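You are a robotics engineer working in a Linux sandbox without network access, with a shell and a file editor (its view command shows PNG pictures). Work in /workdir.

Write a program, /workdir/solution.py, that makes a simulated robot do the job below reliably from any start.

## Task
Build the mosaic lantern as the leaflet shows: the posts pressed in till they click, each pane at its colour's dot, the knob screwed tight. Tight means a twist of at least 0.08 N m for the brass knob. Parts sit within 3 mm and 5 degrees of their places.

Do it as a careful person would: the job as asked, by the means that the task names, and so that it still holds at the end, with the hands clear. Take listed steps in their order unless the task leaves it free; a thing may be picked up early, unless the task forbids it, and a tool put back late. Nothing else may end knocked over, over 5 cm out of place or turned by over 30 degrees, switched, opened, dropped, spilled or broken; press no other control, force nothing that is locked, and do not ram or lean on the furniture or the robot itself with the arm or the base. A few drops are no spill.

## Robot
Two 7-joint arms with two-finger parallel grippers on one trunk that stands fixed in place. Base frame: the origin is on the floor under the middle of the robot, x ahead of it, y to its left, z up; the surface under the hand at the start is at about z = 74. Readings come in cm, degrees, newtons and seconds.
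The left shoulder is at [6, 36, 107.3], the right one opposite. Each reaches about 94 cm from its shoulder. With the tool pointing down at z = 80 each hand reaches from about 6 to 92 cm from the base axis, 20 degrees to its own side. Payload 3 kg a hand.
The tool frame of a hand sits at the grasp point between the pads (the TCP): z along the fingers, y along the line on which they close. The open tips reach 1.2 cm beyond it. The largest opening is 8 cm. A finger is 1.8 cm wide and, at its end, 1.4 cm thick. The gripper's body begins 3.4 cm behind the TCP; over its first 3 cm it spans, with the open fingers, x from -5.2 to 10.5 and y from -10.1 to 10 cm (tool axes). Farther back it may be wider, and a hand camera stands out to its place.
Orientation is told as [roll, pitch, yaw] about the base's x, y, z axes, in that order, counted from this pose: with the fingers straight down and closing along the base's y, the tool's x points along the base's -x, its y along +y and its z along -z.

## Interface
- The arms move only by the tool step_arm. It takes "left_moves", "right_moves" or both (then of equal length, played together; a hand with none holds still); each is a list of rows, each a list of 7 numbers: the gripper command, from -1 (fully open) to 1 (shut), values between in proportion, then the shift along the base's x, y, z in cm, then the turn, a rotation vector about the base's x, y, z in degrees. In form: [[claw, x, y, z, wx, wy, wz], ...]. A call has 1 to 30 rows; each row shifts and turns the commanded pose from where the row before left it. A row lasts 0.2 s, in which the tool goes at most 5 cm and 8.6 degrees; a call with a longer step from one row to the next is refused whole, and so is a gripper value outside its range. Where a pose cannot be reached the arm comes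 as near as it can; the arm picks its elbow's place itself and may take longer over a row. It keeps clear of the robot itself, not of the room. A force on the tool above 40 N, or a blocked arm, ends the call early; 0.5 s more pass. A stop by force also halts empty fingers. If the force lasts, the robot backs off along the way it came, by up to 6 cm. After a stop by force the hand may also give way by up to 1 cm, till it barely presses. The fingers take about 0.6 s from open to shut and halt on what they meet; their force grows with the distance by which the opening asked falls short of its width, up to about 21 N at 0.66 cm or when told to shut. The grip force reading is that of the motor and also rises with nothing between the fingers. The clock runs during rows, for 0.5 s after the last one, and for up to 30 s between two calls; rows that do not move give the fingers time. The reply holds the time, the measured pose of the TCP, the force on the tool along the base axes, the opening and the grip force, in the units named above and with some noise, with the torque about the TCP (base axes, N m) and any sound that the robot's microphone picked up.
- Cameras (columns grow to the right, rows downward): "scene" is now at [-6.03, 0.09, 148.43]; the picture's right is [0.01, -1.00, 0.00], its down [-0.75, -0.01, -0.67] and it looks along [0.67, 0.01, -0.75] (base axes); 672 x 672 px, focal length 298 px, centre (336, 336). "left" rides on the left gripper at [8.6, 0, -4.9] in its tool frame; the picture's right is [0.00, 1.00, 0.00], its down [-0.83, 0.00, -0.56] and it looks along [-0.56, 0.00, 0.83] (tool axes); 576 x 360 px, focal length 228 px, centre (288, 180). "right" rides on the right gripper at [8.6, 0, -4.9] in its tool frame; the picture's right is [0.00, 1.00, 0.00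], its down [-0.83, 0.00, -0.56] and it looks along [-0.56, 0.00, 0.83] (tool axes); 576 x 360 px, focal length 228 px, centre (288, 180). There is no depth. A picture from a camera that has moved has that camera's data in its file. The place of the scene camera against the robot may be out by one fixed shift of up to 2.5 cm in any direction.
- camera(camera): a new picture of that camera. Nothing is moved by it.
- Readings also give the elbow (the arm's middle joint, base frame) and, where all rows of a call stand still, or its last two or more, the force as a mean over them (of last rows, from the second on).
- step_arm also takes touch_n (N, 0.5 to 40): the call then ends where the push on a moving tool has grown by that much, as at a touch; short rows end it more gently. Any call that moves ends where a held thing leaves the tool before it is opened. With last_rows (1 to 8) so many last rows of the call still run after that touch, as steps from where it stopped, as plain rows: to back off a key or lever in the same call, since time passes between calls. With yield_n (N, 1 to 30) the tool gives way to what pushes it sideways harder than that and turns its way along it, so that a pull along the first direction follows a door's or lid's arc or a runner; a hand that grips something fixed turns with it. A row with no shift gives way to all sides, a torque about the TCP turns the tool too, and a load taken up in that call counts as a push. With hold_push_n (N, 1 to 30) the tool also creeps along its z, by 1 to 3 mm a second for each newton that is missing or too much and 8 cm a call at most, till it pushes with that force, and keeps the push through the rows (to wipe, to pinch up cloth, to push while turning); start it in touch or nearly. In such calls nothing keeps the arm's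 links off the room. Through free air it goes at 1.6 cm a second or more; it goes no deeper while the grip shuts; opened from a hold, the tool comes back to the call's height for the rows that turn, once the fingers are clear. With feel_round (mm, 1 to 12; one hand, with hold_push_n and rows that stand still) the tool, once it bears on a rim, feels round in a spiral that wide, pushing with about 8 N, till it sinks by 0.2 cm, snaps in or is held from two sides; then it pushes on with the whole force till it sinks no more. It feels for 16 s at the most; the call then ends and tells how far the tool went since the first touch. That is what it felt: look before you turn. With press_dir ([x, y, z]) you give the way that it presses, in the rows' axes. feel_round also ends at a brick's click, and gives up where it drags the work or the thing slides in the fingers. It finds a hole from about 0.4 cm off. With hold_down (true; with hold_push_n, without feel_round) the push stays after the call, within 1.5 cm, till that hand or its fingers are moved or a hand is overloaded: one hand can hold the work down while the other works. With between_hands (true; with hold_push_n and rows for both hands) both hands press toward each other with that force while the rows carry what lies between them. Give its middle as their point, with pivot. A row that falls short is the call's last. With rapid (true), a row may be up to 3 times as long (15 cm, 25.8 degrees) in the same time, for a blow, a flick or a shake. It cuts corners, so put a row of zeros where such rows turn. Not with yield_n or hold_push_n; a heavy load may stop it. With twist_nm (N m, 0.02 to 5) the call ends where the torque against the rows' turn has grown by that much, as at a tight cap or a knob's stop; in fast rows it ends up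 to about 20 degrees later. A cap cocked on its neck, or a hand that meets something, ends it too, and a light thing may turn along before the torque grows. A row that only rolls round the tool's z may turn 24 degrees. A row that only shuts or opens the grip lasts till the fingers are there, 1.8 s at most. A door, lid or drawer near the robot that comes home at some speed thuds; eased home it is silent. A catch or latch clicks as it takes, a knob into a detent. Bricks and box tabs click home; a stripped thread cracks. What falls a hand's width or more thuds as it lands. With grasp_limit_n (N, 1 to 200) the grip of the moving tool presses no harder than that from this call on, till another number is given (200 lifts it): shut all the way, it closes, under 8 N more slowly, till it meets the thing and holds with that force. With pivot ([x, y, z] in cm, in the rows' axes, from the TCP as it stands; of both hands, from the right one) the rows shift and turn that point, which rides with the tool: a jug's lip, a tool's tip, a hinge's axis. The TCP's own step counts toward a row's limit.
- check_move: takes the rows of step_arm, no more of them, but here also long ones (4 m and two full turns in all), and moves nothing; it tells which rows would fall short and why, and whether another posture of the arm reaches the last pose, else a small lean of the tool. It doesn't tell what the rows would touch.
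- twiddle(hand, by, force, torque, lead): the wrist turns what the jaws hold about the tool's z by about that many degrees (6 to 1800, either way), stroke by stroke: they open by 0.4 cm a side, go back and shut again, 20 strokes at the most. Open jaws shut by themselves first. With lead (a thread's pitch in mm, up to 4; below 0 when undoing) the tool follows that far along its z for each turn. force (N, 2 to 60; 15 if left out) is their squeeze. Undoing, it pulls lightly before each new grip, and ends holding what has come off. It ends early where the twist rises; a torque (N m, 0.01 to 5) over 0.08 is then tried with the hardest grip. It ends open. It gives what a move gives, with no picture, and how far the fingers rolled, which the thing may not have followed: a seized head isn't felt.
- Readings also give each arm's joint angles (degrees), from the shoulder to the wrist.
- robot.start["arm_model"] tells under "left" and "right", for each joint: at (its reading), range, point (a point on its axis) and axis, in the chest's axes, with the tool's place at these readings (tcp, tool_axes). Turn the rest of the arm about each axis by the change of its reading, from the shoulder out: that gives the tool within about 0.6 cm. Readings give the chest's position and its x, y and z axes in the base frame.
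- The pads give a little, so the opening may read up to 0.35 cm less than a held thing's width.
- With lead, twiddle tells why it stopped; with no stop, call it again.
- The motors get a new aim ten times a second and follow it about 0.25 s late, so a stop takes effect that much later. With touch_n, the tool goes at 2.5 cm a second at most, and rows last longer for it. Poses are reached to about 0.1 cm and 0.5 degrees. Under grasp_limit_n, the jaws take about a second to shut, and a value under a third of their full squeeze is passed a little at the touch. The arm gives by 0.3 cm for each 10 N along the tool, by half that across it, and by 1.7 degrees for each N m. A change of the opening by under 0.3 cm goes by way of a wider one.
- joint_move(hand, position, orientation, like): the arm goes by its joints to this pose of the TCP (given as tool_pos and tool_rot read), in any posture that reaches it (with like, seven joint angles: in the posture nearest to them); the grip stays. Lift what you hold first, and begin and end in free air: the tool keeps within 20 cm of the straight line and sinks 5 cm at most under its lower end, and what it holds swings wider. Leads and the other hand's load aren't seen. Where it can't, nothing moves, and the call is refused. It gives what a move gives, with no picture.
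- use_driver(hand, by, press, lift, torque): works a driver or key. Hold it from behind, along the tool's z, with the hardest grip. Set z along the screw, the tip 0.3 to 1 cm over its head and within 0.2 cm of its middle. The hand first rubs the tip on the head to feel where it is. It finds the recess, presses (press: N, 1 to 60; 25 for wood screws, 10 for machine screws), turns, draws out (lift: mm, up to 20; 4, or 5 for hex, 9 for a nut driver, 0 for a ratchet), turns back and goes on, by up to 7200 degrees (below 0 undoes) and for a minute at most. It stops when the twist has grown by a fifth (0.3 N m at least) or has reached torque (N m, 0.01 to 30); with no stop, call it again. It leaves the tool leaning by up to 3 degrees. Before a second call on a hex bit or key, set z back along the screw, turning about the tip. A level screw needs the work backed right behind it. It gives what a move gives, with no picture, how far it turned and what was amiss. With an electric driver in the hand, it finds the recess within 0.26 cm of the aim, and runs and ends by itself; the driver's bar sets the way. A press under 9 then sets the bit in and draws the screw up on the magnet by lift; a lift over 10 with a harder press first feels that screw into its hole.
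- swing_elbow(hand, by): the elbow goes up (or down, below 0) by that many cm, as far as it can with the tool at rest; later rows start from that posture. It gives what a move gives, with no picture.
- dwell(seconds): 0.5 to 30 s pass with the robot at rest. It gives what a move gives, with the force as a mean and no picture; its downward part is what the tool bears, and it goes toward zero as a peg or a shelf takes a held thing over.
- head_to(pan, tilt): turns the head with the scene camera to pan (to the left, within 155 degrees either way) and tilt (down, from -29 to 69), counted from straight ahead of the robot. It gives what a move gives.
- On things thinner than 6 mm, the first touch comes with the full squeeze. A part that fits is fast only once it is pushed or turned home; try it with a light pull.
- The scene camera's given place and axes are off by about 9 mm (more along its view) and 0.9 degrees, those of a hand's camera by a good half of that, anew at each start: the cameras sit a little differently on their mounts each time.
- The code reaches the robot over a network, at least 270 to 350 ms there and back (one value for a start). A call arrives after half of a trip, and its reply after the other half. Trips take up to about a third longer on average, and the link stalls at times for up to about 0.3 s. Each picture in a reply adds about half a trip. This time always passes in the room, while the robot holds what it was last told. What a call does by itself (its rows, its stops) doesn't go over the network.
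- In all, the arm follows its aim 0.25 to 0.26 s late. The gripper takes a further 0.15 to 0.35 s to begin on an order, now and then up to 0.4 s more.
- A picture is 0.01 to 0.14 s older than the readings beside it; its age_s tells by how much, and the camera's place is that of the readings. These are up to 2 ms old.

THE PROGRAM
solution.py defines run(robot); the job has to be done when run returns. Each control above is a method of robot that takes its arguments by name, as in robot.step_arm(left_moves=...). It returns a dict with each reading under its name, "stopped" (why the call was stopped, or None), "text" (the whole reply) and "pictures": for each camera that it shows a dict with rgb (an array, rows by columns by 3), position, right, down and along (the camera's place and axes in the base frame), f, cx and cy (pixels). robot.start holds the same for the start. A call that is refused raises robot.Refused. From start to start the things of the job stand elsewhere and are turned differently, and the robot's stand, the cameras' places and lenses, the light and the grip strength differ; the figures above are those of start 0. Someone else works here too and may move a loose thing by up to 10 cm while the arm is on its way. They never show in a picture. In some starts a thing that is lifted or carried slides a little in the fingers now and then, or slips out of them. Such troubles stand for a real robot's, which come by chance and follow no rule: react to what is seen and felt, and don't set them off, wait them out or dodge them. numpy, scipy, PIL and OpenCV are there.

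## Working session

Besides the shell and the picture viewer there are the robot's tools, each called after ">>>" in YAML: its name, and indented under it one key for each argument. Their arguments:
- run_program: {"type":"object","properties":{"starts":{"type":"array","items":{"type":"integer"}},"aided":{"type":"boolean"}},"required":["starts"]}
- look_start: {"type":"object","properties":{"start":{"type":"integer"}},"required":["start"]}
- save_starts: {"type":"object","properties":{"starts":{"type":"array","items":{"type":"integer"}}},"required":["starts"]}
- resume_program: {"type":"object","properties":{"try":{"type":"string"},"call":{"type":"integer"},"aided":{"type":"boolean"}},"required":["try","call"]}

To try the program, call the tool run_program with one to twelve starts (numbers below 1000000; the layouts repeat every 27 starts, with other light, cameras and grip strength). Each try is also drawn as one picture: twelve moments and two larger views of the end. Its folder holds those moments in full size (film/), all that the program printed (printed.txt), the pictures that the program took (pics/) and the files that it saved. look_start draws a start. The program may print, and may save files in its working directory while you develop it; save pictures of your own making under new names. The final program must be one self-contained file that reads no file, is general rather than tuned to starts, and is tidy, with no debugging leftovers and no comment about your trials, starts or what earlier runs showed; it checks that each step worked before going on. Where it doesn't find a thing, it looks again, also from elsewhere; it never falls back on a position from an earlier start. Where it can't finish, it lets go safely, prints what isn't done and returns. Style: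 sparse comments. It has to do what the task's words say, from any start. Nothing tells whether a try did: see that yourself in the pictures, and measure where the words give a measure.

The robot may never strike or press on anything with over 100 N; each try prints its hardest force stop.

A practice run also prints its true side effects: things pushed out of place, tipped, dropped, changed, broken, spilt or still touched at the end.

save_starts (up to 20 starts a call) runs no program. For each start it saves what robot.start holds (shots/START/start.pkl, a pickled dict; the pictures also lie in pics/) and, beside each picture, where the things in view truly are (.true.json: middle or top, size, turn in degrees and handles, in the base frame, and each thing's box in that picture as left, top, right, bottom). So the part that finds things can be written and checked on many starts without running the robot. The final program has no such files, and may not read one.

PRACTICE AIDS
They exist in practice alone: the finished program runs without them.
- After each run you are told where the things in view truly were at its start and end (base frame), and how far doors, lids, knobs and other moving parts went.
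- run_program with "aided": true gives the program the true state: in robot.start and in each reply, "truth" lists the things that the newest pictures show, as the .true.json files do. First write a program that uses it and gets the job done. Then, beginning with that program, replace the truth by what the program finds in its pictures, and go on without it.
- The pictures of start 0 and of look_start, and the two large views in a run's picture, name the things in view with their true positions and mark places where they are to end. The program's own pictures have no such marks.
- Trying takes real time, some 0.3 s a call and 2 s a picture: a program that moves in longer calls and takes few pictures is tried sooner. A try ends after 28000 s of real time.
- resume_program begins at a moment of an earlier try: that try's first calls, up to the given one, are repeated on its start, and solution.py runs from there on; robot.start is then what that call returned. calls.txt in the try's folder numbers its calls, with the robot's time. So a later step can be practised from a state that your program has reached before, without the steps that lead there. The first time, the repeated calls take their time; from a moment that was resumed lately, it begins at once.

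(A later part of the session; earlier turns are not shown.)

View /workdir/pics/a.png

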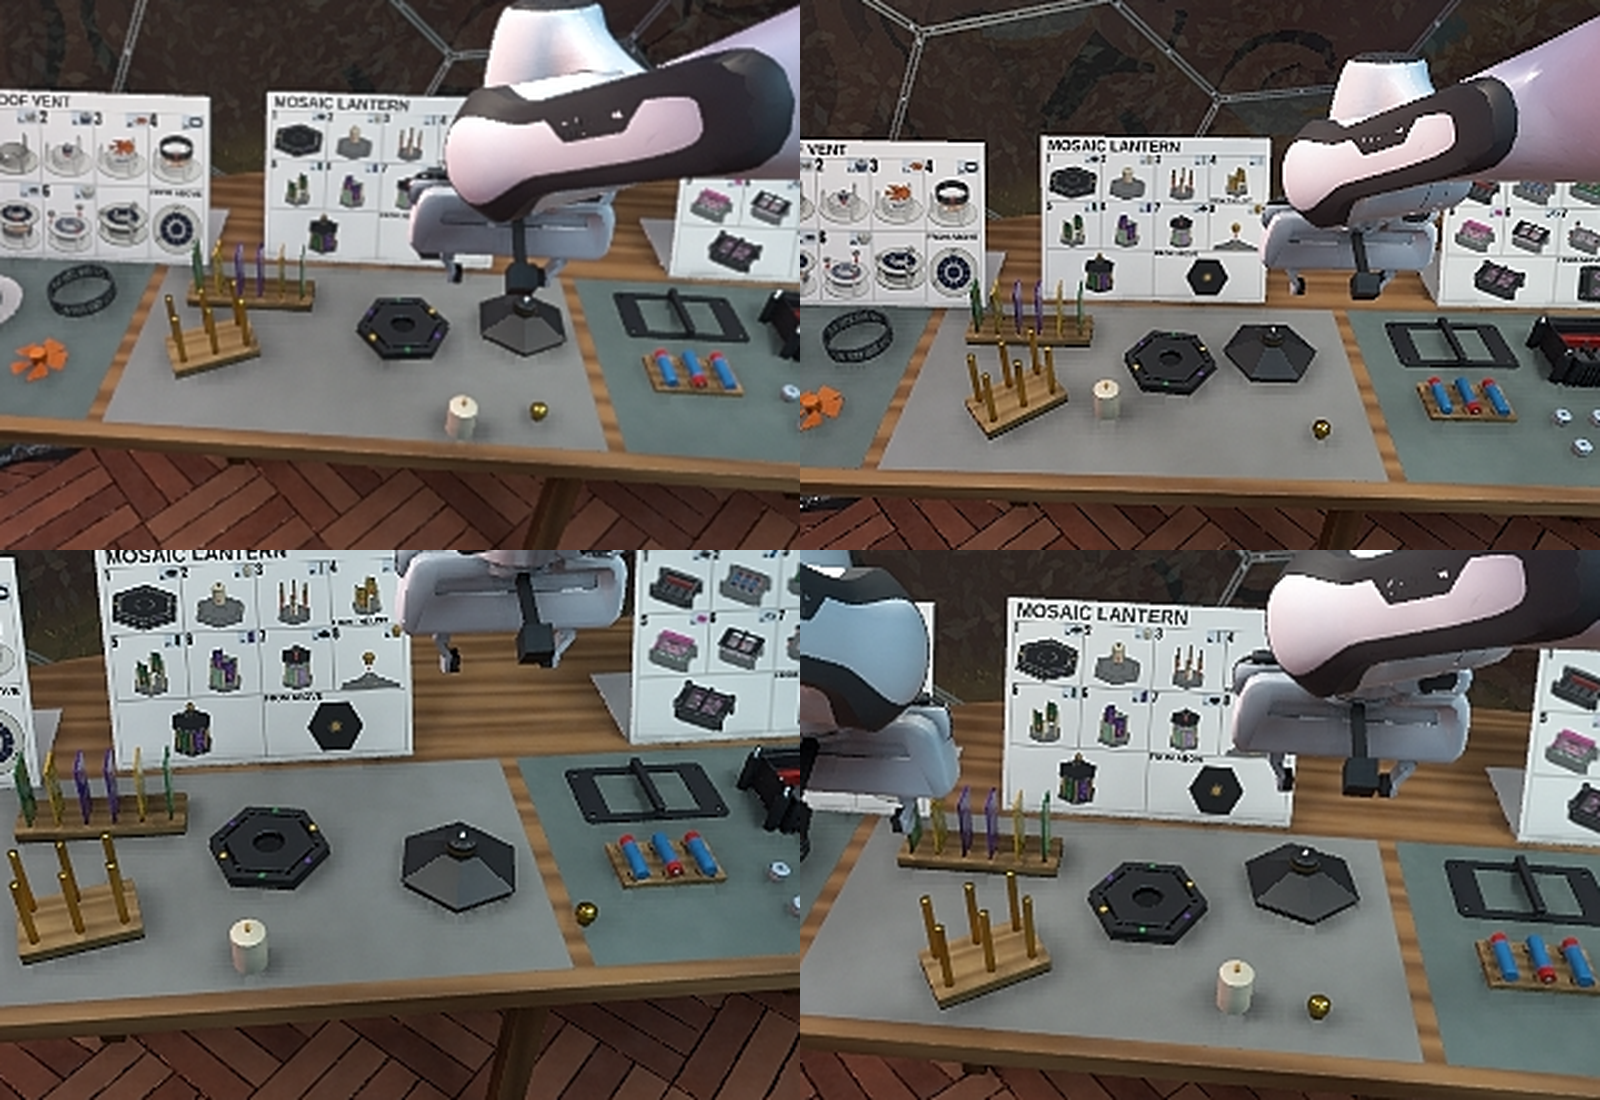

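```bash
mkdir -p /workdir/dev; cd /workdir; cat > dev/lib0.py <<'E'
import numpy as np, pickle
from scipy.spatial.transform import Rotation as Rot
R0=np.diag([-1.,1,-1])
def ori(r,p,y): return Rot.from_euler('xyz',[r,p,y],degrees=True)
class Bot:
    def __init__(s,robot):
        s.r=robot; s.last=robot.start; s.claw={'left':-1,'right':-1}; s.n=0
    def pose(s,h): return np.array(s.last[h+'_tool_pos']),ori(*s.last[h+'_tool_rot'])
    def go(s,h,p=None,R=None,step=4.,claw=None,**k):
        p0,Ra=s.pose(h)
        if claw is not None: s.claw[h]=claw
        d=np.zeros(3) if p is None else np.array(p)-p0
        w=np.zeros(3) if R is None else (R*Ra.inv()).as_rotvec(degrees=True)
        n=int(max(1,np.ceil(np.linalg.norm(d)/step),np.ceil(np.linalg.norm(w)/8)))
        rows=[[s.claw[h],*(d/n),*(w/n)]]*n
        for i in range(0,n,30):
            s.last=s.r.step_arm(**{h+'_moves':[list(map(float,r)) for r in rows[i:i+30]]},**k)
        print(h,'->',None if p is None else np.round(p,2),s.last[h+'_tool_pos'],s.last[h+'_tool_rot'],s.last['stopped'],s.last[h+'_joint angles'],list(s.last['pictures']))
        return s.last
    def pic(s,h,name=None):
        r=s.r.camera(camera=h); p=r['pictures'][h]
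        s.n+=1
        pickle.dump(dict(pic=p,truth=r.get('truth'),pose=(s.last.get(h+'_tool_pos'),s.last.get(h+'_tool_rot'))),open(f'p{s.n:02d}_{name}.pkl','wb'))
        return p
E
cat dev/lib0.py > solution.py; cat >> solution.py <<'E'
def run(robot):
    b=Bot(robot)
    print(robot.start.keys()); print(robot.start['truth'])
    b.go('left',[55,45,105])
    print(b.last['text']); print(b.last.keys())
    b.go('right',[68,-12,102])
    b.go('right',[75,-9,100],ori(0,-40,0)); b.pic('right','leaf')
    b.go('right',[80,-9,98],ori(0,-40,0)); b.pic('right','leaf')
    b.go('right',[80,5,98],ori(0,-40,0)); b.pic('right','leaf')
    b.go('right',[82,-9,90],ori(0,-40,0)); b.pic('right','leaf')
    b.go('right',[82,4,91],ori(0,-40,0)); b.pic('right','leaf')
    b.go('right',[74,-8.1,92],ori(0,0,0)); b.pic('right','base')
    b.go('right',[74,-8.1,82],ori(0,0,0)); b.pic('right','base')
    b.go('right',[77,-8.1,82],ori(0,25,0)); b.pic('right','base')
    b.go('right',[76,-20,90],ori(0,0,0)); b.pic('right','roof')
    b.go('right',[78,-25.4,84],ori(0,0,0)); b.pic('right','roof')
    b.go('right',[70,-25.4,86],ori(0,0,0)); b.pic('right','roof')
    b.go('right',[62.4,-15,86],ori(0,0,0)); b.pic('right','knob')
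    b.go('right',[62.4,-15,79],ori(0,0,0)); b.pic('right','knob')
    b.go('right',[55,-35,105],ori(0,0,0))
    b.go('left',[68,19,95]); b.pic('left','posts')
    b.go('left',[68,19,88]); b.pic('left','posts')
    b.go('left',[82,16,90]); b.pic('left','panes')
    b.go('left',[80,16,90],ori(0,0,60)); b.pic('left','panes')
E
```

```text
(no output)
```

>>> run_program:
  starts: [0]
  aided: true

```text
start 0: the program ran to its end; ended at 51 s after 37 calls; force stops 0; side effects: none; picture: runs/004_start0/film.png
truly, at the start (base frame, cm): lantern base middle [74.0, -8.1, 74.9], turned -100.0 degrees; pillar candle middle [64.9, -31.8, 77.3], turned 14.0 degrees; lantern roof middle [79.4, -25.4, 77.2], turned -90.0 degrees; yellow mosaic pane middle [82.9, 21.3, 79.4], turned 0.0 degrees; green mosaic pane middle [82.9, 24.9, 79.4], turned 0.0 degrees; purple mosaic pane middle [82.9, 17.7, 79.4], turned 0.0 degrees; yellow mosaic pane middle [82.9, 10.5, 79.4], turned 0.0 degrees; green mosaic pane middle [82.9, 6.9, 79.4], turned 0.0 degrees; purple mosaic pane middle [82.9, 14.1, 79.4], turned 0.0 degrees; brass knob middle [62.4, -15.0, 75.3], turned 48.0 degrees; brass post middle [63.8, 21.9, 79.8], turned -54.0 degrees; brass post middle [66.7, 17.9, 79.8], turned -54.0 degrees; brass post middle [69.6, 13.8, 79.8], turned -54.0 degrees; brass post middle [67.8, 24.8, 79.8], turned -54.0 degrees; brass post middle [70.7, 20.8, 79.8], turned -54.0 degrees; brass post middle [73.7, 16.7, 79.8], turned -54.0 degrees
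truly, at the end (base frame, cm): lantern base middle [74.0, -8.1, 74.9], turned -100.0 degrees; pillar candle middle [64.9, -31.8, 77.3], turned 14.0 degrees; lantern roof middle [79.4, -25.4, 77.2], turned -90.0 degrees; yellow mosaic pane middle [82.9, 21.3, 79.4], turned 0.0 degrees; green mosaic pane middle [82.9, 24.9, 79.4], turned 0.0 degrees; purple mosaic pane middle [82.9, 17.7, 79.4], turned 0.0 degrees; yellow mosaic pane middle [82.9, 10.5, 79.4], turned 0.0 degrees; green mosaic pane middle [82.9, 6.9, 79.4], turned 0.0 degrees; purple mosaic pane middle [82.9, 14.1, 79.4], turned 0.0 degrees; brass knob middle [62.4, -15.0, 75.3], turned 48.0 degrees; brass post middle [63.8, 21.9, 79.8], turned -54.0 degrees; brass post middle [66.7, 17.9, 79.8], turned -54.0 degrees; brass post middle [69.6, 13.8, 79.8], turned -54.0 degrees; brass post middle [67.8, 24.8, 79.8], turned -54.0 degrees; brass post middle [70.7, 20.8, 79.8], turned -54.0 degrees; brass post middle [73.7, 16.7, 79.8], turned -54.0 degrees
dth', 'left_grasp_force', 'left_joint angles', 'left_elbow', 'right_tool_pos', 'right_tool_rot', 'right_wrist_force', 'right_torque', 'right_width', 'right_grasp_force', 'right_joint angles', 'right_elbow', "left joints allow a turn about the tool's z of", 'chest position', 'chest axes', 'head pan, tilt', 'truth', 'pictures'])
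right -> [ 68 -12 102] [68.0, -11.92, 102.04] [-0.1, 0.1, 0.0] None [13.8, 23.2, 8.7, 94.6, -3.9, 62.7, 23.6] []
right -> [ 75  -9 100] [75.15, -9.14, 100.12] [0.4, -39.9, -0.2] None [29.5, 26.7, -10.6, 105.1, -38.6, 13.9, 56.5] []
right -> [80 -9 98] [79.85, -8.88, 97.72] [-0.2, -40.1, 0.2] None [26.4, 35.7, -8.5, 94.2, -35.1, 15.1, 52.3] []
right -> [80  5 98] [80.11, 5.12, 98.14] [-0.3, -40.1, 0.1] None [35.3, 47.7, -7.2, 72.1, -31.9, 29.3, 55.9] []
right -> [82 -9 90] [81.98, -8.98, 90.21] [0.5, -39.8, -0.2] None [26.3, 46.6, -10.3, 87.5, -34.5, 10.6, 53.8] []
right -> [82  4 91] [82.04, 3.89, 90.96] [-0.2, -40.1, 0.1] None [34.5, 56.6, -9.3, 67.4, -30.7, 24.5, 56.3] []
right -> [74.  -8.1 92. ] [73.88, -8.21, 91.88] [-0.1, -0.3, 0.1] None [12.8, 42.8, 12.9, 78.7, -10.3, 59.4, 27.5] []
right -> [74.  -8.1 82. ] [74.07, -8.11, 81.81] [0.1, 0.2, 0.0] None [13.8, 52.2, 11.3, 77.7, -11.3, 51.3, 27.9] []
right -> [77.  -8.1 82. ] [75.84, -8.28, 81.96] [0.1, 15.5, 0.0] None [16.1, 75.4, 12.6, 32.1, -6.6, 87.6, 22.0] []
right -> [ 76 -20  90] [75.83, -19.98, 89.83] [0.0, 0.4, -0.1] None [5.6, 41.0, 9.3, 84.5, -7.4, 55.5, 17.0] []
right -> [ 78.  -25.4  84. ] [77.76, -25.68, 84.19] [-0.1, -0.1, 0.0] None [2.1, 47.3, 7.9, 82.2, -7.6, 50.8, 12.3] []
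right -> [ 70.  -25.4  86. ] [70.22, -25.15, 86.14] [-0.1, -0.4, -0.1] None [1.6, 33.1, 8.6, 104.4, -7.2, 42.6, 14.2] []
right -> [ 62.4 -15.   86. ] [62.42, -14.82, 86.27] [-0.2, 0.1, 0.2] None [10.1, 26.5, 10.8, 115.6, -7.9, 38.7, 25.7] []
right -> [ 62.4 -15.   79. ] [62.48, -15.06, 79.15] [0.4, 0.3, -0.1] None [10.9, 35.1, 9.1, 114.4, -9.2, 31.2, 26.4] []
right -> [ 55 -35 105] [54.98, -35.11, 104.21] [0.2, -0.2, -0.1] None [-5.0, -8.1, 5.9, 132.5, 1.3, 55.4, 0.2] []
left -> [68 19 95] [68.06, 18.97, 94.98] [0.0, 0.0, 0.0] None [10.2, 23.8, 5.7, 104.4, -2.9, 51.9, 17.2] []
left -> [68 19 88] [68.0, 19.11, 87.77] [0.0, 0.0, 0.0] None [10.5, 30.1, 5.1, 106.2, -3.7, 43.8, 17.6] []
left -> [82 16 90] [81.81, 16.21, 90.11] [0.0, 0.2, 0.0] None [12.2, 56.9, 4.3, 55.3, -3.9, 68.1, 16.1] []
left -> [80 16 90] [80.15, 15.76, 90.06] [0.0, -0.2, 60.2] None [18.7, 52.0, -5.4, 64.4, 4.5, 63.8, 73.6] []
```

```bash
cd /workdir; ls runs/004_start0 runs/004_start0/pics; head -c 5000 runs/004_start0/printed.txt | tail -c 2500; cat runs/004_start0/calls.txt | head -20; cat > dev/mont.py <<'E'
import sys,glob
from PIL import Image, ImageDraw
def mont(files,out,cols=2,scale=1.5,rot=False,crop=None):
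    ims=[]
    for f in files:
        im=Image.open(f).convert('RGB')
        if crop: im=im.crop(crop)
        if rot: im=im.rotate(180)
        im=im.resize((int(im.width*scale),int(im.height*scale)),Image.LANCZOS)
        ImageDraw.Draw(im).text((3,3),f[-32:],fill=(255,255,0))
        ims.append(im)
    w=max(i.width for i in ims);h=max(i.height for i in ims)
    W=Image.new('RGB',(w*cols,h*((len(ims)+cols-1)//cols)))
    for i,im in enumerate(ims): W.paste(im,((i%cols)*w,(i//cols)*h))
    W.save(out)
if __name__=='__main__':
    a=sys.argv[1:]
    mont(a[4:],a[0],int(a[1]),float(a[2]),a[3]=='r')
E

```

```text
runs/004_start0:
calls.txt
film
film.png
p01_leaf.pkl
p02_leaf.pkl
p03_leaf.pkl
p04_leaf.pkl
p05_leaf.pkl
p06_base.pkl
p07_base.pkl
p08_base.pkl
p09_roof.pkl
p10_roof.pkl
p11_roof.pkl
p12_knob.pkl
p13_knob.pkl
p14_posts.pkl
p15_posts.pkl
p16_panes.pkl
p17_panes.pkl
pics
printed.txt
solution.py

runs/004_start0/pics:
000_left.json
000_left.png
000_right.json
000_right.png
000_scene.json
000_scene.png
005_right.json
005_right.png
007_right.json
007_right.png
009_right.json
009_right.png
012_right.json
012_right.png
014_right.json
014_right.png
017_right.json
017_right.png
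019_right.json
019_right.png
021_right.json
021_right.png
024_right.json
024_right.png
026_right.json
026_right.png
028_right.json
028_right.png
031_right.json
031_right.png
033_right.json
033_right.png
037_left.json
037_left.png
040_left.json
040_left.png
042_left.json
042_left.png
045_left.json
045_left.png
': [1.1, 1.1, 10.3], 'yaw': -54.0, 'tilt': 0, 'foot_top_z': [74.7, 85.0]}]
left -> [ 55  45 105] [54.93, 44.92, 105.09] [-0.1, -0.1, -0.1] None [-4.8, -7.3, -5.4, 130.1, -0.6, 57.1, -9.9] []
t: 1.9
left_tool_pos: [54.93, 44.92, 105.09]
left_tool_rot: [-0.1, -0.1, -0.1]
left_wrist_force: [-0.2, -0.1, -0.4]
left_torque: [0.0, 0.01, -0.02]
left_width: 8.0
left_grasp_force: 0.0
left_joint angles: [-4.8, -7.3, -5.4, 130.1, -0.6, 57.1, -9.9]
left_elbow: [9.91, 37.01, 139.82]
right_tool_pos: [58.07, -25.22, 107.3]
right_tool_rot: [0.0, 0.0, 0.0]
right_wrist_force: [0.2, 0.1, 0.6]
right_torque: [0.0, 0.02, 0.02]
right_width: 7.99
right_grasp_force: 0.0
right_joint angles: [6.9, -2.7, 4.8, 121.5, 0.3, 61.3, 11.5]
right_elbow: [12.58, -34.12, 139.4]
left joints allow a turn about the tool's z of: [200.0, -130.0]
chest position: [-0.01, -0.0, 107.28]
chest axes: [[1.0, 0.0001, -0.0001], [-0.0001, 1.0, 0.0001], [0.0001, -0.0001, 1.0]]
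head pan, tilt: [0.5, 48.3]
dict_keys(['stopped', 'text', 't', 'left_tool_pos', 'left_tool_rot', 'left_wrist_force', 'left_torque', 'left_width', 'left_grasp_force', 'left_joint angles', 'left_elbow', 'right_tool_pos', 'right_tool_rot', 'right_wrist_force', 'right_torque', 'right_width', 'right_grasp_force', 'right_joint angles', 'right_elbow', "left joints allow a turn about the tool's z of", 'chest position', 'chest axes', 'head pan, tilt', 'truth', 'pictures'])
right -> [ 68 -12 102] [68.0, -11.92, 102.04] [-0.1, 0.1, 0.0] None [13.8, 23.2, 8.7, 94.6, -3.9, 62.7, 23.6] []
right -> [ 75  -9 100] [75.15, -9.14, 100.12] [0.4, -39.9, -0.2] None [29.5, 26.7, -10.6, 105.1, -38.6, 13.9, 56.5] []
right -> [80 -9 98] [79.85, -8.88, 97.72] [-0.2, -40.1, 0.2] None [26.4, 35.7, -8.5, 94.2, -35.1, 15.1, 52.3] []
right -> [80  5 98] [80.11, 5.12, 98.14] [-0.3, -40.1, 0.1] None [35.3, 47.7, -7.2, 72.1, -31.9, 29.3, 55.9] []
right -> [82 -9 90] [81.98, -8.98, 90.21] [0.5, -39.8, -0.2] None [26.3, 46.6, -10.3, 87.5, -34.5, 10.6, 53.8] []
right -> [82  4 91] [82.04, 3.89, 90.96] [-0.2, -40.1, 0.1] None [34.5, 56.6, -9.3, 67.4, -30.7, 24.5, 56.3] []
right -> [74.  -8.1 92. ] [73.88, -8.21, 91.88] [-0.1, -0.3, 0.1] None [12.8, 42.8, 12.9, 78.7, -10.3, 59.4, 27.5] []
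right -> [74.  -8.1 82. ] [74.07, -8.11, 81.81] [0.1, 0.2, 0.0] None [13.8, 52.2, 11.3, 77.7, -11.3, 51.3, 27.9] []
right -> [77.  -8.1 82. ] [75.84, -8.28, 81.96] [0.1, 15.5, 0.0] None [16.1, 75.4, 12.6, 32.1, -6.6, 87.6, 22.0] []
right -> [ 76 -20  90] [75.83, -19.98, 89.83] [0.0, 0.4, -0.11 1.9 s step_arm
2 3.8 s step_arm
3 5.9 s step_arm
4 6.3 s camera
5 7.9 s step_arm
6 8.3 s camera
7 10.1 s step_arm
8 10.5 s camera
9 13.4 s step_arm
10 13.7 s camera
11 16.5 s step_arm
12 16.9 s camera
13 19.2 s step_arm
14 19.6 s camera
15 21.4 s step_arm
16 21.8 s camera
17 23.7 s step_arm
18 24.1 s camera
19 27.0 s step_arm
20 27.4 s camera
```

```bash
cd /workdir; P=runs/004_start0/pics; python3 dev/mont.py pics/a.png 2 1.7 r $P/007_right.png $P/009_right.png $P/012_right.png $P/014_right.png;  python3 dev/mont.py pics/b.png 2 1.7 r $P/017_right.png $P/019_right.png $P/021_right.png $P/024_right.png $P/026_right.png $P/028_right.png; python3 dev/mont.py pics/c.png 2 1.7 r $P/031_right.png $P/033_right.png $P/037_left.png $P/04*_left.png
```

```text
(no output)
```

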